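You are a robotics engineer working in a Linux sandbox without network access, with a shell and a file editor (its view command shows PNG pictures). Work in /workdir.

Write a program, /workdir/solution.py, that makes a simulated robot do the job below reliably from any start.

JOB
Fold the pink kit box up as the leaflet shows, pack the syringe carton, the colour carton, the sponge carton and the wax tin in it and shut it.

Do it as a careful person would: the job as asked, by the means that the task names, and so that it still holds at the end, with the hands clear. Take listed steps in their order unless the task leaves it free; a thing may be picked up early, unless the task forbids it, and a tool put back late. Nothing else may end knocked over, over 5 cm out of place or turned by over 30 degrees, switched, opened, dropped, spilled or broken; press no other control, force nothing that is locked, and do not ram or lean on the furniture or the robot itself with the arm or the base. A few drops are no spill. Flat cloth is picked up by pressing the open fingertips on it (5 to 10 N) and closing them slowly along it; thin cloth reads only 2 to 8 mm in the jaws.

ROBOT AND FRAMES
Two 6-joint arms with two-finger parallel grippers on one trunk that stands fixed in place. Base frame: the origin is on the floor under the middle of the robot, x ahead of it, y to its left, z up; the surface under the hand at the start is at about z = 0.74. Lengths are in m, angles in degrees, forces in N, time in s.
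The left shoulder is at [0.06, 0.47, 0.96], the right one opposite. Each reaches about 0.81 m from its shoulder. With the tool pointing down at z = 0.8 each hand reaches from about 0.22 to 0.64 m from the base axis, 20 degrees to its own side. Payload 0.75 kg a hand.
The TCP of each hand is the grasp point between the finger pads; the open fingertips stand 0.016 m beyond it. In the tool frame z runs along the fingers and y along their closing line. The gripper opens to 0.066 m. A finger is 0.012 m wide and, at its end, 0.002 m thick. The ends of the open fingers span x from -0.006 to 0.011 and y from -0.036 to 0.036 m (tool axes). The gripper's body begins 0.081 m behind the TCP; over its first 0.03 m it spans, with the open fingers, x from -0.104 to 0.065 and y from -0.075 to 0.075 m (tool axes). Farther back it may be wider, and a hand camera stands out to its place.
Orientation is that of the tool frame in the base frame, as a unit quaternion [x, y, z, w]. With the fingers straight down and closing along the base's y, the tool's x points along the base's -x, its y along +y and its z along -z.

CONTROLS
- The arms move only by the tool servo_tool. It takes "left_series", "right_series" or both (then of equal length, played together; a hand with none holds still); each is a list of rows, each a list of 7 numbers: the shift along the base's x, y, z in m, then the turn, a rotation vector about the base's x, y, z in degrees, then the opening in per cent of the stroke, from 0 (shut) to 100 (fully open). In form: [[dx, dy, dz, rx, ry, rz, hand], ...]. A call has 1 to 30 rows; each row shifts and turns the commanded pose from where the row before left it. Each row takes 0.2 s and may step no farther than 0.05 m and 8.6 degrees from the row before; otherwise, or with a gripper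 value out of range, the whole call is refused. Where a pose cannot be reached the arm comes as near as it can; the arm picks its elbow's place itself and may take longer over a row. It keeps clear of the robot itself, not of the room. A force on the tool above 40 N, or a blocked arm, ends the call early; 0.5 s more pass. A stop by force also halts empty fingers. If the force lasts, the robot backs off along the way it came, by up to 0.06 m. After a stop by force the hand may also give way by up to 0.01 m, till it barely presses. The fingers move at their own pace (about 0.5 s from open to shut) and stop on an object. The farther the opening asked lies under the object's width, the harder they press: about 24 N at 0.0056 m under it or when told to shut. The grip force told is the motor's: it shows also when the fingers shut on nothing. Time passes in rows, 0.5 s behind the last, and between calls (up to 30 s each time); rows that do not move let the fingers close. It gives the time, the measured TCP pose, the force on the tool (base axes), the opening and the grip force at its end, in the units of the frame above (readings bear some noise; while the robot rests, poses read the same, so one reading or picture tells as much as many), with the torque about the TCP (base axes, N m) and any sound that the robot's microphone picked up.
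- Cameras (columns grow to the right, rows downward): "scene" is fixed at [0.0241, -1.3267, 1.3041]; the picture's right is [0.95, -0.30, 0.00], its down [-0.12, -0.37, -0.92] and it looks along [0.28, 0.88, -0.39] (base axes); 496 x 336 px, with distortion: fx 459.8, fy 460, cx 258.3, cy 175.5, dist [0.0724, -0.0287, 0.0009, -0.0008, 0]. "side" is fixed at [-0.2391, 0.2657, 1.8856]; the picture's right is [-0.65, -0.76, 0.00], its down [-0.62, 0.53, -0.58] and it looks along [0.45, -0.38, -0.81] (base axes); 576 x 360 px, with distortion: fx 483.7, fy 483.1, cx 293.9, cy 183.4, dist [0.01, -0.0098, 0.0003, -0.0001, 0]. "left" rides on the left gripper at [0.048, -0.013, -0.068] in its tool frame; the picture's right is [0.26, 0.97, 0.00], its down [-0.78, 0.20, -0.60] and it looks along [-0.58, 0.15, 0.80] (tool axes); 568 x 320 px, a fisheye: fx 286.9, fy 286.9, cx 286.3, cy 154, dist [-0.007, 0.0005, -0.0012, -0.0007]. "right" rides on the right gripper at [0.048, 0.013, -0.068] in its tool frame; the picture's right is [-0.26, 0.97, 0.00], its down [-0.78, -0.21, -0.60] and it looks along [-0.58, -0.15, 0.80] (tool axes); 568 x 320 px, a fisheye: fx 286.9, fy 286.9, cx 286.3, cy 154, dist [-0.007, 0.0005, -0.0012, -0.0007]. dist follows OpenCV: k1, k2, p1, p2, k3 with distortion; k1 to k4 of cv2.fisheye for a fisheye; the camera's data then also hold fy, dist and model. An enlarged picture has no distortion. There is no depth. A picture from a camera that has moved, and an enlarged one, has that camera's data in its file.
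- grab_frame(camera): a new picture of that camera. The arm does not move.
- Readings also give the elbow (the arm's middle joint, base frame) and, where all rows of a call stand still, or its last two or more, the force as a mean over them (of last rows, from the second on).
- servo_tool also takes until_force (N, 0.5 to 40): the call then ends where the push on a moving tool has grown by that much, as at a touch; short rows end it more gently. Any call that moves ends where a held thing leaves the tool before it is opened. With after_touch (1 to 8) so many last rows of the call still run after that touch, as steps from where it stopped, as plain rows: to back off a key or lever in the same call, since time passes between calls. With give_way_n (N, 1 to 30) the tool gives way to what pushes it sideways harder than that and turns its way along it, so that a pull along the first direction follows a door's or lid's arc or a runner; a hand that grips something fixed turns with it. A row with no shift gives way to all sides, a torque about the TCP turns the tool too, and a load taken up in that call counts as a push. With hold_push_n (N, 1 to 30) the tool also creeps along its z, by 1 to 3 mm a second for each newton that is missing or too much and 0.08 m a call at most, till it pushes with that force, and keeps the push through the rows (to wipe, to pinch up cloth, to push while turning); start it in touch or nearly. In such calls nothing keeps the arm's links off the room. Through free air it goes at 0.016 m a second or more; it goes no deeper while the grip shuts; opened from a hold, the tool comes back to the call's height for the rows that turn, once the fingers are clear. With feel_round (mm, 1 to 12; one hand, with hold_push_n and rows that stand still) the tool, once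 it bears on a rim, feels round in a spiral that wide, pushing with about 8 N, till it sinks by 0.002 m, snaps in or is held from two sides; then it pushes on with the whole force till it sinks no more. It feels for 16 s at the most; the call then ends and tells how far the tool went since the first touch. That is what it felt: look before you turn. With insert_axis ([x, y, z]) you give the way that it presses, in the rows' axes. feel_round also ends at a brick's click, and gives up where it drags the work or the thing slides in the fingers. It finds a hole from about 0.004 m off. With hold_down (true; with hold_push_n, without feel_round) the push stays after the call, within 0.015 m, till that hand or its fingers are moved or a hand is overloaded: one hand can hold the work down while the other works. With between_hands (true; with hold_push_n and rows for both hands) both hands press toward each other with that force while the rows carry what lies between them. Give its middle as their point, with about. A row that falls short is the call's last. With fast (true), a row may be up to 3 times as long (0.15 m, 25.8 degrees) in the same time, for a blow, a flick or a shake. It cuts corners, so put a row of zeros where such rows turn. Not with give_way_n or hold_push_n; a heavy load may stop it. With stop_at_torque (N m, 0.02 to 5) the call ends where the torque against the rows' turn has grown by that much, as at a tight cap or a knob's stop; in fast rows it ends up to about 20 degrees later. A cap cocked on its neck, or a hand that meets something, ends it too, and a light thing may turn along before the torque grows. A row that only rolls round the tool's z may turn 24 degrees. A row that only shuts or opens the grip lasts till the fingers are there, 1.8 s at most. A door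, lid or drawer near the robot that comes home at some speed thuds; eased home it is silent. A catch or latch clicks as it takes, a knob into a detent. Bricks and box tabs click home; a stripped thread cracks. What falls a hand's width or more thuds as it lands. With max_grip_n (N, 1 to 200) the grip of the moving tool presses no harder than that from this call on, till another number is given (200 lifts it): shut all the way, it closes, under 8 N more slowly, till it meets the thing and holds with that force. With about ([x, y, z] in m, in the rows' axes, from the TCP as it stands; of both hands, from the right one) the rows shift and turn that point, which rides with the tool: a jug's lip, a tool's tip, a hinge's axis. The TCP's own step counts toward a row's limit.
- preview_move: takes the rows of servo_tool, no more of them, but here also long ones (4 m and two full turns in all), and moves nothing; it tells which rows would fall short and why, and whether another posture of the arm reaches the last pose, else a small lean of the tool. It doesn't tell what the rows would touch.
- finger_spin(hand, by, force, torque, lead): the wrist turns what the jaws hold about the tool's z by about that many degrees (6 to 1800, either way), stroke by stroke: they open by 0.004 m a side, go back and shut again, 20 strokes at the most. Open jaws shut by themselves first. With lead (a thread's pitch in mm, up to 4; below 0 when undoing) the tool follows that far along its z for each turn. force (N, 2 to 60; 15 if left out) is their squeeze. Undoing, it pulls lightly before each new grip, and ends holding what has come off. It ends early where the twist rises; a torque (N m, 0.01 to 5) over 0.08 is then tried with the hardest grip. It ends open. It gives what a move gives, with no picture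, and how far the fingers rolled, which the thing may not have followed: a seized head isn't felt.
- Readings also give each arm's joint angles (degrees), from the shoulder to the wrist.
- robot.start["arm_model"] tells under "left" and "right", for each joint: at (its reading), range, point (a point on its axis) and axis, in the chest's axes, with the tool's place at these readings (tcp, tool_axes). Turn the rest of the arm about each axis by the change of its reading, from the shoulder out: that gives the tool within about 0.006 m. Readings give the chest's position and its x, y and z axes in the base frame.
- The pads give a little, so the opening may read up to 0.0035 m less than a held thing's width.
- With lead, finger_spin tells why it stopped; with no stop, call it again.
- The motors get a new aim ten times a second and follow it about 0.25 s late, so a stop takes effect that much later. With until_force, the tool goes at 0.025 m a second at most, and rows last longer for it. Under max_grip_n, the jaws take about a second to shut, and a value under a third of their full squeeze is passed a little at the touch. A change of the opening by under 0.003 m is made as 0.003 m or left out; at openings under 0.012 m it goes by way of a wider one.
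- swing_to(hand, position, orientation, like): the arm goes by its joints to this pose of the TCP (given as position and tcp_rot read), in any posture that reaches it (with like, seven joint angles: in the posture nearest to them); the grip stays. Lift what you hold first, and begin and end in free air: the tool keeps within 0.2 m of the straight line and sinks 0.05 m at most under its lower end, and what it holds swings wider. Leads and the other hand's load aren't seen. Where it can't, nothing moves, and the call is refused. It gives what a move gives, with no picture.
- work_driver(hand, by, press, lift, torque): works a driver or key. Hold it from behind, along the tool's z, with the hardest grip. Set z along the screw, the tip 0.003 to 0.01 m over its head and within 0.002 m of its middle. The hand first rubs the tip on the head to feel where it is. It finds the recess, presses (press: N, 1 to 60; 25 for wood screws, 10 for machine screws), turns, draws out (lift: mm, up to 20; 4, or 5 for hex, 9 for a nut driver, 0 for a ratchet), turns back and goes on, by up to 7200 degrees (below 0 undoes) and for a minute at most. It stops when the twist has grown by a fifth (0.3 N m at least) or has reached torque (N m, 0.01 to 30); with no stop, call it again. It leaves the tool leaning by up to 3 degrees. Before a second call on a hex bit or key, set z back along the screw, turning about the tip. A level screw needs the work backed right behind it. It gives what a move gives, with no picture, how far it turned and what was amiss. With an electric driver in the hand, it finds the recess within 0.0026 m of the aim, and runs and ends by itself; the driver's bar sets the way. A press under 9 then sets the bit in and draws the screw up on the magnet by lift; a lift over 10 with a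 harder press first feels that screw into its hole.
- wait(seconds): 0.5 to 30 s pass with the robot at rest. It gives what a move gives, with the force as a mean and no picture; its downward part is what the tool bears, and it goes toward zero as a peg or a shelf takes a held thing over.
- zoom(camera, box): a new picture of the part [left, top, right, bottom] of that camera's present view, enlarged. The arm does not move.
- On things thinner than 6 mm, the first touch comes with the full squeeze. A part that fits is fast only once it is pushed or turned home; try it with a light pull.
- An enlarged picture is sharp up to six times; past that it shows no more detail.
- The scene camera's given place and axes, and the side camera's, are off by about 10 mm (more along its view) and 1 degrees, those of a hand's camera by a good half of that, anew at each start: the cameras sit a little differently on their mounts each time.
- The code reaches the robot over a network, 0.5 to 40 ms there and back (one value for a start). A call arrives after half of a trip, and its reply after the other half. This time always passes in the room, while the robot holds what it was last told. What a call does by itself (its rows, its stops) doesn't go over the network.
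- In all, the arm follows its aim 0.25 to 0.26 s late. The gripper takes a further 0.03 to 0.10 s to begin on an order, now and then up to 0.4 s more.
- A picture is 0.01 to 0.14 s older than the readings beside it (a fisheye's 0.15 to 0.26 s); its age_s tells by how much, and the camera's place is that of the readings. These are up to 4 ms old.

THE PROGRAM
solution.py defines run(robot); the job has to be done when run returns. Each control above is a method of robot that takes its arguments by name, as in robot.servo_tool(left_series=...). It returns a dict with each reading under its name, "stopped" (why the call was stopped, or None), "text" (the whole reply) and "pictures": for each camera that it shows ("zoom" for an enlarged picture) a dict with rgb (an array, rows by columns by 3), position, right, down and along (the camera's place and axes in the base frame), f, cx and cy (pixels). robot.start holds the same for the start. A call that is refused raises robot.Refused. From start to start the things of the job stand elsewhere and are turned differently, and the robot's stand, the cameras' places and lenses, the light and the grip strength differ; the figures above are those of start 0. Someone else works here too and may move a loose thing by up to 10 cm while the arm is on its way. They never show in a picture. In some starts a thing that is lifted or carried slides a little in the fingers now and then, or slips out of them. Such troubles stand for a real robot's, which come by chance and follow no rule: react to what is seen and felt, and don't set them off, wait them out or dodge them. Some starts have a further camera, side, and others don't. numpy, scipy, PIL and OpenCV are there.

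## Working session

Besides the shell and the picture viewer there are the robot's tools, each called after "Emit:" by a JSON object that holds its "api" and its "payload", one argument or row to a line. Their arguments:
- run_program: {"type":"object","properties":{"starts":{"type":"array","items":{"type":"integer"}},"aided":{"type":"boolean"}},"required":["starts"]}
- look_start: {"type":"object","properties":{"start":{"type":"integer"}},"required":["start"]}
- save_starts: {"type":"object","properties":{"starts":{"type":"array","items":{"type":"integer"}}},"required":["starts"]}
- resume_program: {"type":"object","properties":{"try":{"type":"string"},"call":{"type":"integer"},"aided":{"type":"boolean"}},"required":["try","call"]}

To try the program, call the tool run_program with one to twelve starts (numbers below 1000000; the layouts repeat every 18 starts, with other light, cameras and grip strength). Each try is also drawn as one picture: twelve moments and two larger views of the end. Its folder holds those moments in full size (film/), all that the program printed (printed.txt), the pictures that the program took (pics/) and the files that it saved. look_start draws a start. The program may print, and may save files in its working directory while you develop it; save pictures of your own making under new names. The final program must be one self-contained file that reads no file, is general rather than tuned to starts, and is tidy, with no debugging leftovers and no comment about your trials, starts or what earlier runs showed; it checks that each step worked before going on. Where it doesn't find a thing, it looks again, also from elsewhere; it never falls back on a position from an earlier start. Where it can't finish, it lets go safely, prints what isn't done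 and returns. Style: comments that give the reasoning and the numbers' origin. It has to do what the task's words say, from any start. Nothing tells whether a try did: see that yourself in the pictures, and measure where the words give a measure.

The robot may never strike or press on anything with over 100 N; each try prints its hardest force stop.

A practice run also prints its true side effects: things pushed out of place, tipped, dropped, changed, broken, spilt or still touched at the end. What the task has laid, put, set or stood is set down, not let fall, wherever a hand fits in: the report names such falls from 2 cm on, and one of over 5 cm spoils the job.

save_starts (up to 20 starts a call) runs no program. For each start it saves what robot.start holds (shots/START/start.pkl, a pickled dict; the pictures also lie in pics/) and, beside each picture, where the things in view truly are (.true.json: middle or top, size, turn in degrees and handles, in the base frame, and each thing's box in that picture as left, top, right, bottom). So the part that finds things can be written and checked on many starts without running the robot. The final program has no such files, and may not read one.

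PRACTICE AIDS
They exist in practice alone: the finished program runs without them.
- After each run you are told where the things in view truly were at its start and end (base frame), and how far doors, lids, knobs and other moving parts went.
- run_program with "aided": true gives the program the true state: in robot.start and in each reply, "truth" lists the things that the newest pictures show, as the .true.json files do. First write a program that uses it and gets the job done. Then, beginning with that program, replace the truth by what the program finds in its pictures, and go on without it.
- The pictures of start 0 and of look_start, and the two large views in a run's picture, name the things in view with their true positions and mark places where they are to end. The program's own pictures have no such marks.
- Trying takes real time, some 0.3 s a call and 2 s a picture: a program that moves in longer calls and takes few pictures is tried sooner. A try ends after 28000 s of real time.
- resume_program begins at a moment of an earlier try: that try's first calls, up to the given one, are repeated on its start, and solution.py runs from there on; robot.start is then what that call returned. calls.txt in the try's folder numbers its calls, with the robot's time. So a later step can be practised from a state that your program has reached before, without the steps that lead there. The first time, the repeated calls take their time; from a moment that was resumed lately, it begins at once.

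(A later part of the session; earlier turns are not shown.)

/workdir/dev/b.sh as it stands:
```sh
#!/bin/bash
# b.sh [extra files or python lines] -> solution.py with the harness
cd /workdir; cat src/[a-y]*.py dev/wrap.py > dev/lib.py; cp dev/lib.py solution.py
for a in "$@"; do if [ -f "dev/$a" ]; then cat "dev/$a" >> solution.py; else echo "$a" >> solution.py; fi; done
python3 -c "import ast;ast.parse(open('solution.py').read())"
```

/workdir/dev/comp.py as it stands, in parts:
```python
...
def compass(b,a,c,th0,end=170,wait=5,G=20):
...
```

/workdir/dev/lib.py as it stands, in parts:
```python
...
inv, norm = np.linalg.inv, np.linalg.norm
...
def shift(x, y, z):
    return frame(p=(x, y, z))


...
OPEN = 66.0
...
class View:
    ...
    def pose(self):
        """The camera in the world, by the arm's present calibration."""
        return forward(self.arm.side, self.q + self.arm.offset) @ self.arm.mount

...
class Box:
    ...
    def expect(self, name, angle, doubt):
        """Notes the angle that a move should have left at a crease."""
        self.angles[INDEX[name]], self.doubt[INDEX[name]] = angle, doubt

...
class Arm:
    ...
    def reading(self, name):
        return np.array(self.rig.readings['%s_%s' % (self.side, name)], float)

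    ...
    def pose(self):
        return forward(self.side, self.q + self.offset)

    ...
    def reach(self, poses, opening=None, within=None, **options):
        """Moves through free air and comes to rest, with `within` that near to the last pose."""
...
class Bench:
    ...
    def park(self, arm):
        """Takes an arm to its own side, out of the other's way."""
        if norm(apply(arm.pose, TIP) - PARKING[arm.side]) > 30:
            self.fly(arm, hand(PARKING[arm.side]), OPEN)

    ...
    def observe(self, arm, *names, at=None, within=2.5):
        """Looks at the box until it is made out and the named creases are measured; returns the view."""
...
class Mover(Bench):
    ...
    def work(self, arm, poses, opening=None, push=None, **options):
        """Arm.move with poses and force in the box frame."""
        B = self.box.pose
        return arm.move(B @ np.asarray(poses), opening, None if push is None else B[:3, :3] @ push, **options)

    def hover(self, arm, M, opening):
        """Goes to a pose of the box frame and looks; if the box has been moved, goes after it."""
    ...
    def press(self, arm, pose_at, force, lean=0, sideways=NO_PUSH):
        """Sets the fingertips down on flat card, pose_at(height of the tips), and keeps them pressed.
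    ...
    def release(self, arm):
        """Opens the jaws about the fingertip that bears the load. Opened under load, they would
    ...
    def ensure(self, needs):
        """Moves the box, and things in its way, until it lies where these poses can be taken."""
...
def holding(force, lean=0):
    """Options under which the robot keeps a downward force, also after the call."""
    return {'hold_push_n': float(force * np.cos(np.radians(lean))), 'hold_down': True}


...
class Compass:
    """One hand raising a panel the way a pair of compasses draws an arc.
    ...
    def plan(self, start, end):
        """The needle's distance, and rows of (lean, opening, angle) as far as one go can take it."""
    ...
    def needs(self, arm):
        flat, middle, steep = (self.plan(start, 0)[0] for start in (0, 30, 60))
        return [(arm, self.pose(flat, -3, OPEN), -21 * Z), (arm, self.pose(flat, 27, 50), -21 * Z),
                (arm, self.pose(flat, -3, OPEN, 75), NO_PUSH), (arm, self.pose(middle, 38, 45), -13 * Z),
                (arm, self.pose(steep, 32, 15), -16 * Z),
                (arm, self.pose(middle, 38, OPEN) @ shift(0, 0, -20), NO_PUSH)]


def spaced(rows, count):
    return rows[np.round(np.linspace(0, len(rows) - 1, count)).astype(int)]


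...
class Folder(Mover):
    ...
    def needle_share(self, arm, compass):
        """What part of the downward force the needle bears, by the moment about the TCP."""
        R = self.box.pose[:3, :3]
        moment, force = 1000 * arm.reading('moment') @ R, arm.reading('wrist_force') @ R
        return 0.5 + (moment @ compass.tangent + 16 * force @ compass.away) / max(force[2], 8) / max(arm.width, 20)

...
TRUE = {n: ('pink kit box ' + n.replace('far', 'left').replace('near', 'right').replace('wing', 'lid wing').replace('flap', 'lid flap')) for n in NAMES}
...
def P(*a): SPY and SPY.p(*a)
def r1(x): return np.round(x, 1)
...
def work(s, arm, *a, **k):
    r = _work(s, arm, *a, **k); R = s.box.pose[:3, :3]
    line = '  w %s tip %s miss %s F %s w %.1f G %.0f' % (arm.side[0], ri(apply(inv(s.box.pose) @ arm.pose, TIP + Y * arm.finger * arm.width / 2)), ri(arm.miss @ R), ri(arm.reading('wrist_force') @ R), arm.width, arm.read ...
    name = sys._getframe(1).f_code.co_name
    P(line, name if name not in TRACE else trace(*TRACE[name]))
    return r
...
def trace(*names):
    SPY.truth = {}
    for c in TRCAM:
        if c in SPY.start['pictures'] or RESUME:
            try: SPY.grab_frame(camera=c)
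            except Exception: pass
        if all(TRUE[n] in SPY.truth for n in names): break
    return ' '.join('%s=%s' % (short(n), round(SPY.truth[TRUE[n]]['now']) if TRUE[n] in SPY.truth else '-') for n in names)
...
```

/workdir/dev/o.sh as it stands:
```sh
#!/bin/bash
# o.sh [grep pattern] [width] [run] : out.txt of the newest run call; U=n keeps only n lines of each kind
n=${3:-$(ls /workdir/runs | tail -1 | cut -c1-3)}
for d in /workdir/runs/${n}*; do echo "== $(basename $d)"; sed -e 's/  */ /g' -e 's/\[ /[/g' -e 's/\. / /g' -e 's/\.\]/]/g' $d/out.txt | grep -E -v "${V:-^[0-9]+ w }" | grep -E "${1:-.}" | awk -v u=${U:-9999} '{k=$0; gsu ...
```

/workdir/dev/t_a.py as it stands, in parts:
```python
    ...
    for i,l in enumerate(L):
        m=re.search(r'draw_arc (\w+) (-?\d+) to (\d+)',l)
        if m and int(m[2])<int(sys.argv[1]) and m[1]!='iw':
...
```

```bash
cd /workdir/dev; for r in 075_start1 077_start18 077_start31; do echo == $r; sed -e 's/  */ /g' -e 's/\[ /[/g' /workdir/runs/$r/out.txt | grep -B7 -E 'draw_arc (fw|nw) -?[0-3] to' | grep -E 'press|draw_arc' | cut -c1-75 | sed -e 's/w r tip//' -e 's/draw_arc$//' | head -14; done; grep -n STEP /workdir/runs/077_start29/out.txt /workdir/runs/075_start1/out.txt | grep 'STEP 6'; sed -n 1,143p ../src/a_geometry.py | grep -n -A12 "^def hand"
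```

```text
== 075_start1
658  [65 -205 3] miss [1 0 0] F [-3 -2 24] w 65.1 G 0 press
659  [64 -205 3] miss [1 0 0] F [-1 -1 19] w 65.8 G 0 press
660  [63 -205 2] miss [2 0 1] F [4 1 12] w 65.8 G 0 
661  [63 -205 2] miss [1 0 1] F [5 1 11] w 62.3 G 10 
662  [66 -205 3] miss [11 0 6] F [-5 -1 19] w 29.7 G 0 
667 draw_arc fw 0 to 45
681  [64 -206 3] miss [1 1 0] F [-4 -1 25] w 65.1 G 0 press
682  [63 -206 3] miss [2 1 0] F [-1 0 18] w 65.8 G 0 press
683  [63 -206 2] miss [2 1 1] F [0 0 13] w 65.8 G 0 
684  [63 -206 2] miss [2 1 1] F [0 -2 18] w 66.1 G 0 
685  [63 -206 2] miss [1 1 1] F [3 0 17] w 62.6 G 10 
686  [66 -206 3] miss [11 1 6] F [-5 -2 19] w 29.7 G 0 
691 draw_arc fw 2 to 48
705  [64 -205 3] miss [2 0 0] F [-3 -2 23] w 65.5 G 0 press
== 077_start18
700  [64 -204 2] miss [1 -1 1] F [-3 -3 21] w 65.6 G 0 press
701  [64 -204 2] miss [1 -1 1] F [0 -1 20] w 65.6 G 0 press
702  [64 -204 2] miss [1 -1 1] F [4 0 14] w 65.6 G 0 
703  [64 -204 2] miss [1 -1 1] F [6 2 14] w 62.0 G 11 
704  [68 -204 3] miss [-1 -1 1] F [6 2 15] w 52.8 G 7 
709 draw_arc fw -0 to 45
777  [-67 -208 2] miss [2 3 1] F [-2 -1 24] w 66.0 G 0 press
778  [-67 -208 2] miss [2 2 1] F [-1 -1 19] w 66.0 G 0 press
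779  [-66 -208 2] miss [1 3 1] F [-3 0 19] w 65.8 G 0 
780  [-67 -207 2] miss [1 2 1] F [-4 -1 19] w 59.0 G 10 
781  [-69 -207 3] miss [2 2 1] F [-6 -3 25] w 52.4 G 9 
786 draw_arc nw 1 to 46
== 077_start31
661  [66 -204 3] miss [0 0 0] F [-7 -2 27] w 64.4 G 0 press
662  [65 -204 4] miss [1 0 -1] F [-3 -1 18] w 65.3 G 0 press
663  [64 -205 3] miss [1 0 0] F [2 1 12] w 65.8 G 0 
664  [64 -205 3] miss [1 0 0] F [2 0 18] w 66.0 G 1 
665  [64 -205 2] miss [1 0 0] F [3 0 17] w 62.2 G 10 
666  [68 -204 3] miss [9 -1 6] F [-5 0 17] w 29.2 G 0 
671 draw_arc fw -0 to 45
784  [-66 -206 2] miss [1 1 0] F [-2 -4 27] w 65.8 G 0 press
785  [-67 -206 2] miss [1 1 0] F [1 -1 18] w 65.8 G 0 press
786  [-67 -206 2] miss [2 1 0] F [-2 0 19] w 65.6 G 0 
787  [-67 -206 2] miss [1 1 0] F [-3 -1 18] w 59.0 G 10 
788  [-67 -206 3] miss [0 1 1] F [1 -2 17] w 52.4 G 0 
793 draw_arc nw 0 to 45
/workdir/runs/077_start29/out.txt:223:655 STEP 6 fold_wings t=1694 cpu=75
/workdir/runs/075_start1/out.txt:239:651 STEP 6 fold_wings t=1720 cpu=62
133:def hand(tip, yaw=0, lean=0, toward=0, finger=0, width=0):
134-    """Tool pose with its fingertips at `tip`.
135-
136-    At yaw 0 the jaws close along y and the camera looks along x. The hand leans by `lean` toward
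137-    the heading `toward`. With finger = +-1, `tip` is the inner edge of the finger on the tool's
138-    +-y side, the jaws being `width` apart.
139-    """
140-    R = rot((*unit(toward + 90), 0), lean) @ rot(Z, yaw) @ DOWN
141-    return frame(R, np.asarray(tip, float) - R @ (TIP + Y * finger * width / 2))
142-
143-
```

```bash
cd /workdir/dev; cat > x_flat.py <<'E'
def flat_go(s, compass, lean, grip=12, force=19, side=2, more=0):
    arm, box = s.right, s.box
    distance, rows = compass.plan(0, 90)
    s.hover(arm, compass.pose(distance, lean, OPEN, 28), OPEN)
    arm.finger = compass.needle
    s.press(arm, lambda z: compass.pose(distance, lean, OPEN, z), force, sideways=-side * compass.away)
    P('share', round(s.needle_share(arm, compass), 2), 'lean read', r1(np.degrees(np.arcsin((inv(box.pose) @ arm.pose)[:3, 2] @ compass.away))))
    s.work(arm, [compass.pose(distance, lean, OPEN - k) for k in (1, 2, 3, 4, 5, 5, 5)], 30, max_grip_n=grip, **holding(force))
    R = spaced(rows, 18)
    for part in (R[:4], R[4:8], R[8:12], R[12:]):
        s.work(arm, [compass.pose(distance, tilt + (lean + 2.6) * (1 - tilt / 27), width) for tilt, width, _ in part], **holding(force, 15))
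        if arm.width < 40: break
    s.release(arm)
    arm.reach([arm.pose @ shift(0, 0, -20), box.pose @ compass.pose(distance + 15, 25, OPEN, 62)], OPEN)
    s.box.expect(compass.name, 10, 10); s.observe(arm, compass.name, within=8)
def EXTRA(s):
    s.park(s.left)
    for c in (Compass('far wing', 39, -205, 90), Compass('near wing', 39, -205, 90)):
        s.ensure(c.needs(s.right)); s.park(s.left)
        flat_go(s, c, **VAR)
LAST = 5
E
./b.sh x_flat.py "VAR=dict(lean=-3.9)" "RESUME='/workdir/runs/077_start29/s6.pkl'"
```

```text
(no output)
```

Emit:
{"api": "resume_program", "payload": {
  "try": "077_start29",
  "call": 655,
  "aided": true
}}

```text
start 29: the program ran to its end; ended at 1759 s after 38 calls; force stops 1, the hardest at 40 N; side effects: none; picture: runs/078_start29/film.png
truly, at the start (base frame, m): pink kit box middle [0.423, -0.326, 0.741], turned -170.0 degrees; syringe carton middle [0.595, -0.037, 0.749], turned 103.0 degrees; pink kit box inside top [0.423, -0.328, 0.743], turned -170.0 degrees; colour carton middle [0.301, 0.006, 0.749], turned 42.0 degrees; sponge carton middle [0.461, 0.106, 0.749], turned -52.0 degrees; wax tin middle [0.418, -0.091, 0.749], turned -168.0 degrees; pink kit box inner wall middle [0.396, -0.175, 0.741], turned to 0.0 degrees (shut 90.0, open 0.0); pink kit box wall top middle [0.401, -0.201, 0.741], turned to -0.0 degrees (shut 90.0, open 0.0); pink kit box right front ear middle [0.292, -0.245, 0.741], turned to -0.0 degrees (shut 90.0, open 0.0); pink kit box back wall middle [0.44, -0.425, 0.741], turned to -0.0 degrees (shut 90.0, open 0.0); pink kit box front wall middle [0.405, -0.227, 0.741], turned to -0.0 degrees (shut 90.0, open 0.0); pink kit box right back ear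 middle [0.327, -0.444, 0.741], turned to 0.0 degrees (shut 90.0, open 0.0); pink kit box right side middle [0.309, -0.346, 0.741], turned to 0.0 degrees (shut 90.0, open 0.0); pink kit box lid middle [0.457, -0.518, 0.741], turned to 0.0 degrees (shut 90.0, open 0.0); pink kit box right lid wing middle [0.354, -0.54, 0.741], turned to 0.0 degrees (shut 90.0, open 0.0); pink kit box left back ear middle [0.553, -0.404, 0.741], turned to 0.0 degrees (shut 90.0, open 0.0)
truly, at the end (base frame, m): pink kit box middle [0.39, -0.019, 0.742], turned 178.0 degrees; syringe carton middle [0.632, 0.257, 0.749], turned 177.0 degrees; pink kit box inside top [0.39, -0.021, 0.743], turned 178.0 degrees; colour carton middle [0.289, 0.219, 0.749], turned 0.0 degrees; sponge carton middle [0.488, 0.236, 0.749], turned -155.0 degrees; wax tin middle [0.585, 0.159, 0.749], turned -137.0 degrees; pink kit box right lid wing middle [0.28, -0.214, 0.746], turned to 15.0 degrees (shut 90.0, open 0.0); pink kit box right back ear middle [0.323, -0.09, 0.765], turned to 91.0 degrees (shut 90.0, open 0.0); pink kit box right side middle [0.299, -0.016, 0.765], turned to 90.2 degrees (shut 90.0, open 0.0); pink kit box lid middle [0.384, -0.214, 0.741], turned to 0.0 degrees (shut 90.0, open 0.0); pink kit box back wall middle [0.387, -0.119, 0.742], turned to -0.0 degrees (shut 90.0, open 0.0); pink kit box lid flap middle [0.381, -0.305, 0.742], turned to 0.1 degrees (shut 90.0, open 0.0); pink kit box left back ear middle [0.453, -0.093, 0.765], turned to 92.0 degrees (shut 90.0, open 0.0); pink kit box right front ear middle [0.33, 0.056, 0.765], turned to 89.6 degrees (shut 90.0, open 0.0); pink kit box wall top middle [0.392, 0.054, 0.789], turned to 88.3 degrees (shut 90.0, open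 0.0); pink kit box left lid wing middle [0.489, -0.221, 0.742], turned to 0.9 degrees (shut 90.0, open 0.0)
truly, parts that move: pink kit box inner wall turns from 90 (shut) to 0 (open) degrees: 0 at the start, 0 to 136.6 on the way, 90.8 at the end; pink kit box wall top turns from 90 (shut) to 0 (open) degrees: -0 at the start, -0.1 to 89.9 on the way, 88.3 at the end; pink kit box right front ear turns from 90 (shut) to 0 (open) degrees: -0 at the start, -25.1 to 149.6 on the way, 89.6 at the end; pink kit box back wall turns from 90 (shut) to 0 (open) degrees: -0 at the start, -0.9 to 0.6 on the way, -0 at the end; pink kit box front wall turns from 90 (shut) to 0 (open) degrees: -0 at the start, -0.1 to 91.9 on the way, 89.4 at the end; pink kit box right back ear turns from 90 (shut) to 0 (open) degrees: 0 at the start, -25.4 to 152.4 on the way, 91 at the end; pink kit box right side turns from 90 (shut) to 0 (open) degrees: 0 at the start, 0 to 146.6 on the way, 90.2 at the end; pink kit box lid turns from 90 (shut) to 0 (open) degrees: 0 at the start, -0.1 to 0 on the way, 0 at the end
```

```bash
cd /workdir/dev; V=xxx ./o.sh . 110
```

```text
== 078_start29
655 END t=1694 cpu=1
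658 see r ok 60/0.65 [388 -21 0] err [-4.2 -0.1 -0.2]
660 see r ok 72/0.69 [388 -22 0] err [-3.9 -0.7 -0.4]
665 w r tip [65 -205 4] miss [0 0 -1] F [-3 -1 26] w 65.1 G 0 press
666 w r tip [64 -205 5] miss [1 0 -2] F [0 1 17] w 65.9 G 0 press
666 share -0.06 lean read -3.9
667 w r tip [72 -207 3] miss [0 2 -1] F [7 2 7] w 45.4 G 2 flat_go
668 w r tip [75 -207 3] miss [1 2 1] F [2 -1 18] w 39.4 G 10 flat_go
674 see r ok 150/0.88 [384 -20 -2] err [-4.6 -1.7 -0 ] fw=7(1)?8
676 see r ok 171/0.83 [383 -20 -2] err [-5.7 -0.9 0.5] fw=6(1)?8
678 see r ok 94/0.76 [383 -21 -2] err [-5.6 -1.8 0.3] fw=1(1)
681 w r tip [-67 -208 4] miss [2 3 -2] F [-4 -3 27] w 65.9 G 0 press
682 w r tip [-68 -208 4] miss [2 3 -2] F [-1 1 15] w 65.9 G 0 press
682 share 0.0 lean read -3.3
683 w r tip [-76 -207 3] miss [6 3 -1] F [-5 2 15] w 50.5 G 10 flat_go
684 w r tip [-76 -207 3] miss [6 3 0] F [-6 -2 21] w 50.5 G 10 flat_go
685 w r tip [-76 -207 3] miss [6 3 0] F [-6 -2 20] w 49.7 G 9 flat_go
686 w r tip [-76 -207 3] miss [6 3 1] F [-7 -3 21] w 49.1 G 10 flat_go
687 w r tip [-76 -207 4] miss [6 2 1] F [-8 -3 24] w 47.5 G 10 flat_go
693 see r ok 256/0.88 [385 -21 -2] err [-5.1 -2.4 0.4] nw=15(15)?5
```

```bash
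cd /workdir/dev; cat > x_flat.py <<'E'
def flat_go(s, compass, lean=-2.6, grip=12, force=19, side=2, chunks=(4, 8, 12, 18), n=18, gain=0):
    arm, box = s.right, s.box
    distance, rows = compass.plan(0, 90); distance += gain
    s.hover(arm, compass.pose(distance, lean, OPEN, 28), OPEN)
    arm.finger = compass.needle
    s.press(arm, lambda z: compass.pose(distance, lean, OPEN, z), force, sideways=-side * compass.away)
    P('share', round(s.needle_share(arm, compass), 2))
    s.work(arm, [compass.pose(distance, lean, OPEN - k) for k in (1, 2, 3, 4, 5, 5, 5)], 30, max_grip_n=grip, **holding(force))
    R = spaced(rows, n); a = 0
    for b in chunks:
        s.work(arm, [compass.pose(distance, tilt + (lean + 2.6) * (1 - tilt / 27), width) for tilt, width, _ in R[a:b]], **holding(force, 15)); a = b
        if arm.width < 40: break
    ok = arm.width > 40
    s.release(arm)
    arm.reach([arm.pose @ shift(0, 0, -20), box.pose @ compass.pose(distance + 15, 25, OPEN, 62)], OPEN)
    s.hover(arm, compass.pose(distance, lean, OPEN, 28), OPEN)
    t = SPY.fresh.get(TRUE[compass.name], {}).get('now'); P('RESULT', ok, t)
    return t is None or t > 3
def EXTRA(s):
    s.park(s.left)
    for name in WHICH:
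        c = Compass(name, 39, -205, 90)
        s.ensure(c.needs(s.right)); s.park(s.left)
        for v in VAR:
            P(name, v)
            if flat_go(s, c, **v): break
LAST = 5
E
./b.sh x_flat.py "WHICH=['far wing']" "VAR=[dict(),dict(lean=-3),dict(grip=9),dict(force=25),dict(side=5,grip=9)]" "RESUME='/workdir/runs/077_start29/s6.pkl'"; sed -n 1,60p ../src/b_blank.py | grep -v '^$' | head -50
```

```text
# --------------------------------------------------------------------------------------- the blank
CARD = 3.0  # thickness; the creases hinge at half of it
def _mirrored(points):
    points = np.array(points, float)
    return np.r_[points, (points * (-1, 1))[::-1]]
def _panels():
    """name -> (parent, point on its crease, direction away from the parent, outline).
    The numbers are the die-cut shape of the kit box, measured on pictures of the flat blank.
    """
    panels = {
        'base': (None, None, None, _mirrored([(91.6, 76.6), (91.6, -76.6)])),
        'front wall': ('base', (0, 76.6), (0, 1), _mirrored([(92.7, 123.7), (92.7, 81.5), (91.6, 76.6)])),
        'wall top': ('front wall', (0, 123.7), (0, 1), _mirrored([(88.3, 130.4), (88.7, 123.7)])),
        'inner wall': ('wall top', (0, 130.4), (0, 1), _mirrored(
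            [(33, 174.4), (34.5, 177.4), (65.9, 177.4), (67.3, 174.4), (85.4, 174.4), (88.3, 130.4)])),
        'back wall': ('base', (0, -76.6), (0, -1), _mirrored([(91.6, -76.6), (91.6, -123.6)])),
        'lid': ('back wall', (0, -123.6), (0, -1), _mirrored([(87.9, -123.6), (87.9, -266.9)])),
        'flap': ('lid', (0, -266.9), (0, -1), _mirrored([(82.3, -266.9), (70.9, -304.4)]))}
    for end, s in (('far ', 1), ('near ', -1)):
        for name, parent, at, away, outline in (
                ('side', 'base', (91.6, 0), (1, 0),
                 [(91.6, 73.3), (138.3, 73.3), (138.3, -73.3), (91.6, -73.3)]),
                ('front ear', end + 'side', (115, 73.3), (0, 1),
                 [(94.6, 73.3), (94.6, 132.3), (126.2, 132.3), (136.4, 112.5), (136.4, 73.3)]),
                ('back ear', end + 'side', (115, -73.3), (0, -1),
                 [(94.6, -73.3), (94.6, -126.6), (126.7, -126.6), (136.5, -106.4), (136.5, -73.3)]),
                ('wing', 'lid', (87, -195), (1, 0),
                 [(87.9, -128.8), (95, -130.4), (103.9, -136.3), (114.9, -149.8), (126.4, -171.3),
                  (126.4, -243.8), (87.9, -258.9)])):
            panels[end + name] = (parent, *(np.array(a, float) * (s, 1) for a in (at, away, outline)))
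    return panels
PANELS = _panels()
NAMES = list(PANELS)    # parents come before their children; angles are arrays in this order
INDEX = {name: i for i, name in enumerate(NAMES)}
PARENT = np.array([0] + [INDEX[PANELS[n][0]] for n in NAMES[1:]])
PIVOT = np.array([(0, 0, 0)] + [(*PANELS[n][1], CARD / 2) for n in NAMES[1:]])
AWAY = np.array([(0, 0, 0)] + [(*PANELS[n][2], 0) for n in NAMES[1:]], float)
AXIS = np.cross(AWAY, Z)
CORNERS = [np.c_[PANELS[n][3], np.full(len(PANELS[n][3]), CARD / 2)] for n in NAMES]
# CARRIES[i, j]: folding crease i moves panel j.
CARRIES = np.linalg.matrix_power(np.eye(len(NAMES)) + np.eye(len(NAMES))[:, PARENT], 3) > 0
CARRIES[0] = False
def _flat_map():
    """Which panel covers each quarter millimetre of the flat blank (-1: none)."""
    cover = np.full((1300, 2200), -1, np.int8)
    for i, corners in enumerate(CORNERS):
        cv2.fillPoly(cover, [np.round((corners[:, 1::-1] + (330, 160)) * 4).astype(np.int32)], i)
    return cover
```

Emit:
{"api": "resume_program", "payload": {
  "try": "077_start29",
  "call": 655,
  "aided": true
}}

```text
start 29: the program ran to its end; ended at 1800 s after 71 calls; force stops 0; side effects: none; picture: runs/079_start29/film.png
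truly, at the start (base frame, m): pink kit box middle [0.423, -0.326, 0.741], turned -170.0 degrees; syringe carton middle [0.595, -0.037, 0.749], turned 103.0 degrees; pink kit box inside top [0.423, -0.328, 0.743], turned -170.0 degrees; colour carton middle [0.301, 0.006, 0.749], turned 42.0 degrees; sponge carton middle [0.461, 0.106, 0.749], turned -52.0 degrees; wax tin middle [0.418, -0.091, 0.749], turned -168.0 degrees; pink kit box inner wall middle [0.396, -0.175, 0.741], turned to 0.0 degrees (shut 90.0, open 0.0); pink kit box wall top middle [0.401, -0.201, 0.741], turned to -0.0 degrees (shut 90.0, open 0.0); pink kit box right front ear middle [0.292, -0.245, 0.741], turned to -0.0 degrees (shut 90.0, open 0.0); pink kit box back wall middle [0.44, -0.425, 0.741], turned to -0.0 degrees (shut 90.0, open 0.0); pink kit box front wall middle [0.405, -0.227, 0.741], turned to -0.0 degrees (shut 90.0, open 0.0); pink kit box right back ear middle [0.327, -0.444, 0.741], turned to 0.0 degrees (shut 90.0, open 0.0); pink kit box right side middle [0.309, -0.346, 0.741], turned to 0.0 degrees (shut 90.0, open 0.0); pink kit box lid middle [0.457, -0.518, 0.741], turned to 0.0 degrees (shut 90.0, open 0.0); pink kit box right lid wing middle [0.354, -0.54, 0.741], turned to 0.0 degrees (shut 90.0, open 0.0); pink kit box left back ear middle [0.553, -0.404, 0.741], turned to 0.0 degrees (shut 90.0, open 0.0)
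truly, at the end (base frame, m): pink kit box middle [0.389, -0.017, 0.742], turned 177.0 degrees; syringe carton middle [0.632, 0.257, 0.749], turned 177.0 degrees; pink kit box inside top [0.389, -0.018, 0.743], turned 177.0 degrees; colour carton middle [0.289, 0.219, 0.749], turned 0.0 degrees; sponge carton middle [0.488, 0.236, 0.749], turned -155.0 degrees; wax tin middle [0.585, 0.159, 0.749], turned -137.0 degrees; pink kit box left lid wing middle [0.481, -0.221, 0.747], turned to 19.2 degrees (shut 90.0, open 0.0); pink kit box lid middle [0.377, -0.212, 0.741], turned to 0.0 degrees (shut 90.0, open 0.0); pink kit box lid flap middle [0.372, -0.302, 0.742], turned to 0.1 degrees (shut 90.0, open 0.0); pink kit box left back ear middle [0.45, -0.093, 0.765], turned to 92.0 degrees (shut 90.0, open 0.0); pink kit box back wall middle [0.383, -0.117, 0.742], turned to -0.1 degrees (shut 90.0, open 0.0); pink kit box left side middle [0.48, -0.022, 0.765], turned to 90.0 degrees (shut 90.0, open 0.0); pink kit box right lid wing middle [0.273, -0.208, 0.742], turned to 0.1 degrees (shut 90.0, open 0.0); pink kit box right back ear middle [0.32, -0.085, 0.765], turned to 90.9 degrees (shut 90.0, open 0.0); pink kit box left front ear middle [0.455, 0.053, 0.765], turned to 89.6 degrees (shut 90.0, open 0.0); pink kit box right side middle [0.298, -0.011, 0.765], turned to 90.2 degrees (shut 90.0, open 0.0)
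truly, parts that move: pink kit box inner wall turns from 90 (shut) to 0 (open) degrees: 0 at the start, 0 to 90.8 on the way, 90.8 at the end; pink kit box wall top turns from 90 (shut) to 0 (open) degrees: -0 at the start, -0 to 88.3 on the way, 88.3 at the end; pink kit box right front ear turns from 90 (shut) to 0 (open) degrees: -0 at the start, -0 to -0 on the way, -0 at the end; pink kit box back wall turns from 90 (shut) to 0 (open) degrees: -0 at the start, -0.1 to -0 on the way, -0.1 at the end; pink kit box front wall turns from 90 (shut) to 0 (open) degrees: -0 at the start, -0 to 89.4 on the way, 89.4 at the end; pink kit box right back ear turns from 90 (shut) to 0 (open) degrees: 0 at the start, 0 to 91 on the way, 90.9 at the end; pink kit box right side turns from 90 (shut) to 0 (open) degrees: 0 at the start, 0 to 90.2 on the way, 90.2 at the end; pink kit box lid turns from 90 (shut) to 0 (open) degrees: 0 at the start, 0 to 0 on the way, 0 at the end
```

```bash
cd /workdir/dev; V=' see ' ./o.sh . 110
```

```text
== 079_start29
655 END t=1694 cpu=0
656 far wing {}
663 w r tip [65 -206 3] miss [1 1 0] F [-3 -1 26] w 65.1 G 0 press
664 w r tip [64 -206 3] miss [1 1 0] F [1 2 17] w 65.9 G 0 press
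664 share -0.06
665 w r tip [66 -208 3] miss [3 3 0] F [6 1 9] w 53.7 G 9 flat_go
666 w r tip [66 -208 3] miss [3 3 0] F [1 -2 20] w 53.2 G 9 flat_go
667 w r tip [67 -208 3] miss [6 3 2] F [-3 -3 21] w 44.0 G 0 flat_go
668 w r tip [68 -208 3] miss [11 3 4] F [-4 -2 18] w 30.0 G 0 flat_go
674 RESULT False 0.1
674 far wing {'lean': -3}
678 w r tip [65 -207 3] miss [1 2 0] F [-3 -1 26] w 64.8 G 0 press
679 w r tip [64 -207 4] miss [1 2 -1] F [1 1 17] w 65.6 G 0 press
679 share -0.07
680 w r tip [69 -209 3] miss [2 4 0] F [6 2 8] w 47.3 G 7 flat_go
681 w r tip [69 -209 3] miss [3 4 0] F [0 -2 19] w 46.7 G 9 flat_go
682 w r tip [69 -209 3] miss [3 5 1] F [2 -1 20] w 46.4 G 10 flat_go
683 w r tip [71 -209 3] miss [8 4 4] F [-3 -3 22] w 30.0 G 0 flat_go
689 RESULT False 0.1
689 far wing {'grip': 9}
696 w r tip [65 -206 3] miss [0 0 0] F [1 -2 23] w 65.6 G 0 press
697 w r tip [65 -206 3] miss [0 0 0] F [4 1 18] w 65.6 G 0 press
697 share 0.8
698 w r tip [64 -207 3] miss [3 2 0] F [5 1 10] w 57.5 G 10 flat_go
699 w r tip [64 -207 3] miss [3 2 0] F [2 -1 21] w 57.2 G 8 flat_go
700 w r tip [65 -207 3] miss [9 2 2] F [-6 -3 23] w 43.2 G 1 flat_go
701 w r tip [67 -207 3] miss [13 1 4] F [-4 -1 18] w 29.4 G 0 flat_go
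707 RESULT False 0.1
707 far wing {'force': 25}
712 w r tip [66 -205 3] miss [-1 0 0] F [3 1 29] w 65.9 G 0 press
713 w r tip [66 -205 3] miss [-1 0 0] F [4 3 25] w 65.9 G 1 press
713 share 0.99
714 w r tip [64 -206 3] miss [1 1 0] F [7 4 13] w 59.7 G 10 flat_go
715 w r tip [64 -206 3] miss [2 1 0] F [2 -1 29] w 59.4 G 10 flat_go
716 w r tip [64 -206 3] miss [2 1 0] F [3 -1 26] w 58.6 G 10 flat_go
717 w r tip [64 -206 3] miss [2 1 0] F [2 0 28] w 57.2 G 9 flat_go
718 w r tip [64 -206 4] miss [2 1 0] F [2 0 28] w 54.3 G 10 flat_go
726 RESULT True 19.2
```

```bash
cd /workdir/dev; python3 - <<'E'
s=open('x_flat.py').read()
s=s.replace("n=18, gain=0):","n=18, gain=0, pre=0):")
s=s.replace("""    P('share', round(s.needle_share(arm, compass), 2))
    s.work(arm, [compass.pose(distance, lean, OPEN - k) for k in (1, 2, 3, 4, 5, 5, 5)], 30""","""    P('share', round(s.needle_share(arm, compass), 2))
    if pre:
        s.work(arm, [compass.pose(distance, lean, OPEN - pre)] * 6, **holding(force))
        P('share', round(s.needle_share(arm, compass), 2))
    s.work(arm, [compass.pose(distance, lean, OPEN - max(k, pre)) for k in (1, 2, 3, 4, 5, 5, 5)], 30""")
open('x_flat.py','w').write(s)
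E
./b.sh x_flat.py "WHICH=['far wing','near wing']" "VAR=[dict(pre=2,chunks=(9,18)),dict(pre=4,chunks=(9,18)),dict(pre=2,lean=-2.2,chunks=(9,18))]" "RESUME='/workdir/runs/077_start29/s6.pkl'"
```

```text
(no output)
```

Emit:
{"api": "resume_program", "payload": {
  "try": "077_start29",
  "call": 655,
  "aided": true
}}

```text
start 29: the program ran to its end; ended at 1800 s after 66 calls; force stops 0; side effects: none; picture: runs/080_start29/film.png
truly, at the start (base frame, m): pink kit box middle [0.423, -0.326, 0.741], turned -170.0 degrees; syringe carton middle [0.595, -0.037, 0.749], turned 103.0 degrees; pink kit box inside top [0.423, -0.328, 0.743], turned -170.0 degrees; colour carton middle [0.301, 0.006, 0.749], turned 42.0 degrees; sponge carton middle [0.461, 0.106, 0.749], turned -52.0 degrees; wax tin middle [0.418, -0.091, 0.749], turned -168.0 degrees; pink kit box inner wall middle [0.396, -0.175, 0.741], turned to 0.0 degrees (shut 90.0, open 0.0); pink kit box wall top middle [0.401, -0.201, 0.741], turned to -0.0 degrees (shut 90.0, open 0.0); pink kit box right front ear middle [0.292, -0.245, 0.741], turned to -0.0 degrees (shut 90.0, open 0.0); pink kit box back wall middle [0.44, -0.425, 0.741], turned to -0.0 degrees (shut 90.0, open 0.0); pink kit box front wall middle [0.405, -0.227, 0.741], turned to -0.0 degrees (shut 90.0, open 0.0); pink kit box right back ear middle [0.327, -0.444, 0.741], turned to 0.0 degrees (shut 90.0, open 0.0); pink kit box right side middle [0.309, -0.346, 0.741], turned to 0.0 degrees (shut 90.0, open 0.0); pink kit box lid middle [0.457, -0.518, 0.741], turned to 0.0 degrees (shut 90.0, open 0.0); pink kit box right lid wing middle [0.354, -0.54, 0.741], turned to 0.0 degrees (shut 90.0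, open 0.0); pink kit box left back ear middle [0.553, -0.404, 0.741], turned to 0.0 degrees (shut 90.0, open 0.0)
truly, at the end (base frame, m): pink kit box middle [0.404, -0.018, 0.742], turned -178.0 degrees; syringe carton middle [0.632, 0.257, 0.749], turned 177.0 degrees; pink kit box inside top [0.404, -0.02, 0.743], turned -178.0 degrees; colour carton middle [0.289, 0.219, 0.749], turned 0.0 degrees; sponge carton middle [0.488, 0.236, 0.749], turned -155.0 degrees; wax tin middle [0.585, 0.159, 0.749], turned -137.0 degrees; pink kit box right lid wing middle [0.307, -0.22, 0.747], turned to 18.4 degrees (shut 90.0, open 0.0); pink kit box lid middle [0.411, -0.214, 0.741], turned to 0.0 degrees (shut 90.0, open 0.0); pink kit box right back ear middle [0.342, -0.093, 0.765], turned to 91.0 degrees (shut 90.0, open 0.0); pink kit box lid flap middle [0.414, -0.304, 0.742], turned to 0.1 degrees (shut 90.0, open 0.0); pink kit box back wall middle [0.408, -0.119, 0.742], turned to -0.0 degrees (shut 90.0, open 0.0); pink kit box right side middle [0.313, -0.021, 0.765], turned to 90.2 degrees (shut 90.0, open 0.0); pink kit box left lid wing middle [0.516, -0.213, 0.742], turned to 0.1 degrees (shut 90.0, open 0.0); pink kit box left back ear middle [0.472, -0.088, 0.765], turned to 92.0 degrees (shut 90.0, open 0.0); pink kit box left side middle [0.496, -0.015, 0.765], turned to 90.0 degrees (shut 90.0, open 0.0); pink kit box inner wall middle [0.402, 0.051, 0.766], turned to 90.8 degrees (shut 90.0, open 0.0)
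truly, parts that move: pink kit box inner wall turns from 90 (shut) to 0 (open) degrees: 0 at the start, 0 to 90.8 on the way, 90.8 at the end; pink kit box wall top turns from 90 (shut) to 0 (open) degrees: -0 at the start, -0 to 88.3 on the way, 88.3 at the end; pink kit box right front ear turns from 90 (shut) to 0 (open) degrees: -0 at the start, -0 to -0 on the way, -0 at the end; pink kit box back wall turns from 90 (shut) to 0 (open) degrees: -0 at the start, -0 to -0 on the way, -0 at the end; pink kit box front wall turns from 90 (shut) to 0 (open) degrees: -0 at the start, -0 to 89.4 on the way, 89.4 at the end; pink kit box right back ear turns from 90 (shut) to 0 (open) degrees: 0 at the start, 0 to 91 on the way, 91 at the end; pink kit box right side turns from 90 (shut) to 0 (open) degrees: 0 at the start, 0 to 90.2 on the way, 90.2 at the end; pink kit box lid turns from 90 (shut) to 0 (open) degrees: 0 at the start, 0 to 0 on the way, 0 at the end
```

```bash
cd /workdir/dev; V=' see ' ./o.sh . 110
```

```text
== 080_start29
655 END t=1694 cpu=0
656 far wing {'pre': 2, 'chunks': (9, 18)}
664 w r tip [64 -204 3] miss [1 -1 0] F [2 -1 26] w 65.9 G 0 press
665 w r tip [64 -204 3] miss [1 -1 0] F [4 1 18] w 65.3 G 0 press
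665 share 1.0
666 w r tip [64 -204 3] miss [0 -1 0] F [1 0 21] w 65.9 G 0 flat_go
666 share 1.06
667 w r tip [64 -204 3] miss [0 -1 0] F [5 -1 17] w 61.6 G 9 flat_go
668 w r tip [65 -204 3] miss [7 -1 2] F [-5 -3 25] w 45.6 G 2 flat_go
669 w r tip [66 -204 4] miss [10 -1 5] F [-7 -2 20] w 31.3 G 0 flat_go
675 RESULT False 0.1
675 far wing {'pre': 4, 'chunks': (9, 18)}
679 w r tip [65 -205 3] miss [1 0 0] F [-4 -3 22] w 65.1 G 0 press
680 w r tip [64 -205 3] miss [1 0 0] F [-1 -1 18] w 65.6 G 0 press
680 share -0.02
681 w r tip [63 -205 3] miss [0 0 0] F [2 -2 20] w 65.9 G 0 flat_go
681 share 1.08
682 w r tip [63 -205 3] miss [1 0 0] F [3 -1 19] w 62.1 G 10 flat_go
683 w r tip [66 -205 3] miss [11 0 2] F [-8 -4 25] w 36.5 G 2 flat_go
689 RESULT False 0.1
689 far wing {'pre': 2, 'lean': -2.2, 'chunks': (9, 18)}
694 w r tip [66 -206 3] miss [-1 1 0] F [1 0 21] w 65.9 G 0 press
695 w r tip [66 -206 3] miss [-1 1 0] F [2 1 20] w 65.9 G 0 press
695 share 1.01
696 w r tip [66 -206 3] miss [-2 0 0] F [2 0 19] w 65.9 G 0 flat_go
696 share 1.06
697 w r tip [66 -205 3] miss [-1 0 0] F [3 0 15] w 60.2 G 10 flat_go
698 w r tip [66 -205 3] miss [6 0 1] F [-4 -2 23] w 44.8 G 0 flat_go
699 w r tip [69 -205 4] miss [8 0 6] F [-6 -2 19] w 29.4 G 0 flat_go
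705 RESULT False 0.1
705 near wing {'pre': 2, 'chunks': (9, 18)}
710 w r tip [-66 -207 3] miss [1 1 0] F [-2 1 21] w 65.9 G 0 press
711 w r tip [-66 -206 3] miss [1 1 0] F [-1 1 19] w 65.9 G 0 press
711 share 0.77
712 w r tip [-66 -206 3] miss [2 1 0] F [-4 1 20] w 65.6 G 0 flat_go
712 share 1.04
713 w r tip [-66 -206 3] miss [0 1 0] F [-3 1 19] w 60.2 G 10 flat_go
714 w r tip [-66 -206 3] miss [0 1 0] F [-4 -2 20] w 58.9 G 10 flat_go
715 w r tip [-67 -207 4] miss [0 1 0] F [-6 -1 23] w 54.0 G 9 flat_go
721 RESULT True 18.4
```

```bash
cd /workdir/dev; python3 - <<'E'
s=open('x_flat.py').read()
s=s.replace("        if arm.width < 40: break\n","        if FINE: P('  ', trace(compass.name), 'lean', r1(np.degrees(np.arcsin((inv(box.pose) @ arm.pose)[:3, 2] @ compass.away))), 'sh', r1(s.needle_share(arm, compass)), r1(1000*arm.reading('moment')@box.pose[:3,:3]))\n        if arm.width < 50: break\n")
s+="FINE=False\nTRCAM=('right','side','scene')\n"
open('x_flat.py','w').write(s)
E
./b.sh x_flat.py "FINE=True" "WHICH=['far wing','near wing']" "VAR=[dict(pre=2,chunks=(1,2,3,4,5,7,9))]" "RESUME='/workdir/runs/077_start29/s6.pkl'"
```

```text
(no output)
```

Emit:
{"api": "resume_program", "payload": {
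  "try": "077_start29",
  "call": 655,
  "aided": true
}}

```text
start 29: the program ran to its end; ended at 1766 s after 63 calls; force stops 0; side effects: none; picture: runs/081_start29/film.png
truly, at the start (base frame, m): pink kit box middle [0.423, -0.326, 0.741], turned -170.0 degrees; syringe carton middle [0.595, -0.037, 0.749], turned 103.0 degrees; pink kit box inside top [0.423, -0.328, 0.743], turned -170.0 degrees; colour carton middle [0.301, 0.006, 0.749], turned 42.0 degrees; sponge carton middle [0.461, 0.106, 0.749], turned -52.0 degrees; wax tin middle [0.418, -0.091, 0.749], turned -168.0 degrees; pink kit box inner wall middle [0.396, -0.175, 0.741], turned to 0.0 degrees (shut 90.0, open 0.0); pink kit box wall top middle [0.401, -0.201, 0.741], turned to -0.0 degrees (shut 90.0, open 0.0); pink kit box right front ear middle [0.292, -0.245, 0.741], turned to -0.0 degrees (shut 90.0, open 0.0); pink kit box back wall middle [0.44, -0.425, 0.741], turned to -0.0 degrees (shut 90.0, open 0.0); pink kit box front wall middle [0.405, -0.227, 0.741], turned to -0.0 degrees (shut 90.0, open 0.0); pink kit box right back ear middle [0.327, -0.444, 0.741], turned to 0.0 degrees (shut 90.0, open 0.0); pink kit box right side middle [0.309, -0.346, 0.741], turned to 0.0 degrees (shut 90.0, open 0.0); pink kit box lid middle [0.457, -0.518, 0.741], turned to 0.0 degrees (shut 90.0, open 0.0); pink kit box right lid wing middle [0.354, -0.54, 0.741], turned to 0.0 degrees (shut 90.0, open 0.0); pink kit box left back ear middle [0.553, -0.404, 0.741], turned to 0.0 degrees (shut 90.0, open 0.0)
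truly, at the end (base frame, m): pink kit box middle [0.395, -0.02, 0.742], turned -179.0 degrees; syringe carton middle [0.632, 0.257, 0.749], turned 177.0 degrees; pink kit box inside top [0.395, -0.022, 0.743], turned -179.0 degrees; colour carton middle [0.289, 0.219, 0.749], turned 0.0 degrees; sponge carton middle [0.488, 0.236, 0.749], turned -155.0 degrees; wax tin middle [0.585, 0.159, 0.749], turned -137.0 degrees; pink kit box right lid wing middle [0.292, -0.22, 0.743], turned to 4.8 degrees (shut 90.0, open 0.0); pink kit box lid middle [0.397, -0.215, 0.741], turned to 0.0 degrees (shut 90.0, open 0.0); pink kit box right back ear middle [0.331, -0.094, 0.765], turned to 91.0 degrees (shut 90.0, open 0.0); pink kit box lid flap middle [0.398, -0.306, 0.742], turned to 0.1 degrees (shut 90.0, open 0.0); pink kit box back wall middle [0.396, -0.12, 0.742], turned to -0.0 degrees (shut 90.0, open 0.0); pink kit box right side middle [0.303, -0.021, 0.765], turned to 90.2 degrees (shut 90.0, open 0.0); pink kit box left lid wing middle [0.502, -0.217, 0.742], turned to 0.9 degrees (shut 90.0, open 0.0); pink kit box left back ear middle [0.461, -0.092, 0.765], turned to 92.0 degrees (shut 90.0, open 0.0); pink kit box left side middle [0.486, -0.019, 0.765], turned to 90.0 degrees (shut 90.0, open 0.0); pink kit box inner wall middle [0.394, 0.05, 0.766], turned to 90.8 degrees (shut 90.0, open 0.0)
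truly, parts that move: pink kit box inner wall turns from 90 (shut) to 0 (open) degrees: 0 at the start, 0 to 90.8 on the way, 90.8 at the end; pink kit box wall top turns from 90 (shut) to 0 (open) degrees: -0 at the start, -0 to 88.3 on the way, 88.3 at the end; pink kit box right front ear turns from 90 (shut) to 0 (open) degrees: -0 at the start, -0 to 89.6 on the way, 89.6 at the end; pink kit box back wall turns from 90 (shut) to 0 (open) degrees: -0 at the start, -0 to -0 on the way, -0 at the end; pink kit box front wall turns from 90 (shut) to 0 (open) degrees: -0 at the start, -0 to 89.4 on the way, 89.4 at the end; pink kit box right back ear turns from 90 (shut) to 0 (open) degrees: 0 at the start, 0 to 91 on the way, 91 at the end; pink kit box right side turns from 90 (shut) to 0 (open) degrees: 0 at the start, 0 to 90.2 on the way, 90.2 at the end; pink kit box lid turns from 90 (shut) to 0 (open) degrees: 0 at the start, 0 to 0 on the way, 0 at the end
```

```bash
cd /workdir/dev; V=' see ' ./o.sh . 110
```

```text
== 081_start29
655 END t=1694 cpu=1
656 far wing {'pre': 2, 'chunks': (1, 2, 3, 4, 5, 7, 9)}
664 w r tip [66 -206 3] miss [-1 1 0] F [-1 -1 21] w 65.9 G 0 press
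665 w r tip [66 -206 3] miss [-1 1 0] F [1 0 19] w 65.9 G 0 press
665 share 0.94
666 w r tip [66 -206 3] miss [-2 1 0] F [1 0 19] w 65.9 G 0 flat_go
666 share 1.1
667 w r tip [66 -206 3] miss [0 1 0] F [2 0 18] w 60.2 G 10 flat_go
668 w r tip [66 -206 3] miss [0 1 0] F [3 -1 18] w 60.2 G 10 flat_go
669 fw=1 lean -2.1 sh 1.0 [-13.2 459.9 20 ]
670 w r tip [66 -206 3] miss [0 1 0] F [3 -1 17] w 60.2 G 9 flat_go
671 fw=3 lean -0.5 sh 1.2 [-114.7 669.2 50 ]
672 w r tip [66 -206 3] miss [0 1 0] F [2 -1 18] w 60.2 G 10 flat_go
673 fw=5 lean 0.7 sh 1.2 [-54.9 689.6 70 ]
674 w r tip [65 -206 3] miss [0 1 0] F [3 0 17] w 59.9 G 10 flat_go
675 fw=8 lean 2.8 sh 1.2 [-94.5 639.3 -30 ]
676 w r tip [66 -206 3] miss [0 1 0] F [4 0 19] w 59.7 G 10 flat_go
677 fw=11 lean 4.7 sh 1.2 [-65.3 749.6 -20 ]
678 w r tip [66 -206 3] miss [0 1 0] F [4 0 18] w 59.4 G 10 flat_go
679 fw=16 lean 8.1 sh 1.2 [-115.2 729.2 10 ]
680 w r tip [66 -206 3] miss [6 1 2] F [-4 -3 24] w 44.0 G 1 flat_go
681 fw=1 lean 10.3 sh 1.0 [-124.2 589.1 50 ]
689 RESULT True 0.9
689 near wing {'pre': 2, 'chunks': (1, 2, 3, 4, 5, 7, 9)}
695 w r tip [-66 -205 3] miss [0 0 0] F [0 -2 20] w 65.3 G 0 press
696 w r tip [-66 -205 3] miss [0 0 0] F [1 1 18] w 65.3 G 0 press
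696 share 0.03
697 w r tip [-65 -205 3] miss [1 0 0] F [-2 2 20] w 65.6 G 0 flat_go
697 share 0.03
698 w r tip [-67 -205 3] miss [2 0 0] F [-5 1 17] w 60.2 G 10 flat_go
699 w r tip [-67 -205 3] miss [1 0 0] F [-6 1 20] w 60.2 G 10 flat_go
700 nw=0 lean -2.5 sh 1.0 [-23.6 -489.8 -120 ]
701 w r tip [-67 -205 3] miss [2 0 0] F [-5 0 20] w 59.9 G 10 flat_go
702 nw=3 lean -0.7 sh 1.1 [-114.5 -609.2 10 ]
703 w r tip [-67 -205 3] miss [2 0 0] F [-5 -1 20] w 59.9 G 10 flat_go
704 nw=5 lean 0.4 sh 1.1 [-124.8 -659.1 10 ]
705 w r tip [-67 -205 3] miss [2 0 0] F [-4 -1 20] w 59.7 G 10 flat_go
706 nw=8 lean 2.8 sh 1.1 [-145.1 -699 50 ]
707 w r tip [-67 -205 3] miss [2 0 0] F [-5 -1 21] w 59.7 G 10 flat_go
708 nw=11 lean 4.5 sh 1.0 [-144.4 -599 -40 ]
709 w r tip [-67 -205 3] miss [1 0 0] F [-4 -2 19] w 59.1 G 10 flat_go
710 nw=16 lean 7.8 sh 1.1 [-104.3 -579.3 0 ]
711 w r tip [-67 -205 3] miss [2 0 0] F [-5 -3 21] w 58.6 G 10 flat_go
712 nw=21 lean 11.2 sh 1.0 [-144.1 -559 10 ]
718 RESULT True 4.8
```

```bash
cd /workdir/dev; for d in /workdir/runs/07[5-7]*; do sed -e 's/  */ /g' -e 's/\[ /[/g' $d/out.txt | grep -B2 -A8 -E 'draw_arc iw' | grep -E ' w l .*draw_arc| see ' | sed -e 's/.* w \([0-9.]*\) G \([0-9]*\).*/\1\/\2/' -e 's/.*err \[[^]]*\]//' | tr '\n' ' ' | cut -c1-150; echo; done | grep .
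```

```text
59.8/10 57.0/10   
58.1/11 55.9/10  
60.8/10 57.7/10  wt=0(3)  wt=0(3) 
59.8/12 57.0/11  
58.8/10 56.4/10   
58.5/10 56.1/10  ns=79(82)  ns=79(82) 
57.5/11 55.1/10   
57.8/13 55.3/11  
56.2/11 53.8/11 
60.0/10 55.6/9  wt=-2(3) iw=9(6)?3  wt=-2(3) iw=9(6) 
58.3/11 55.9/10  ns=79(82)  ns=79(82) 
58.3/12 55.8/11  ns=80(83)  ns=80(83) 
58.3/10 55.9/9   
60.3/11 57.4/11  
58.7/10 56.2/9  
```

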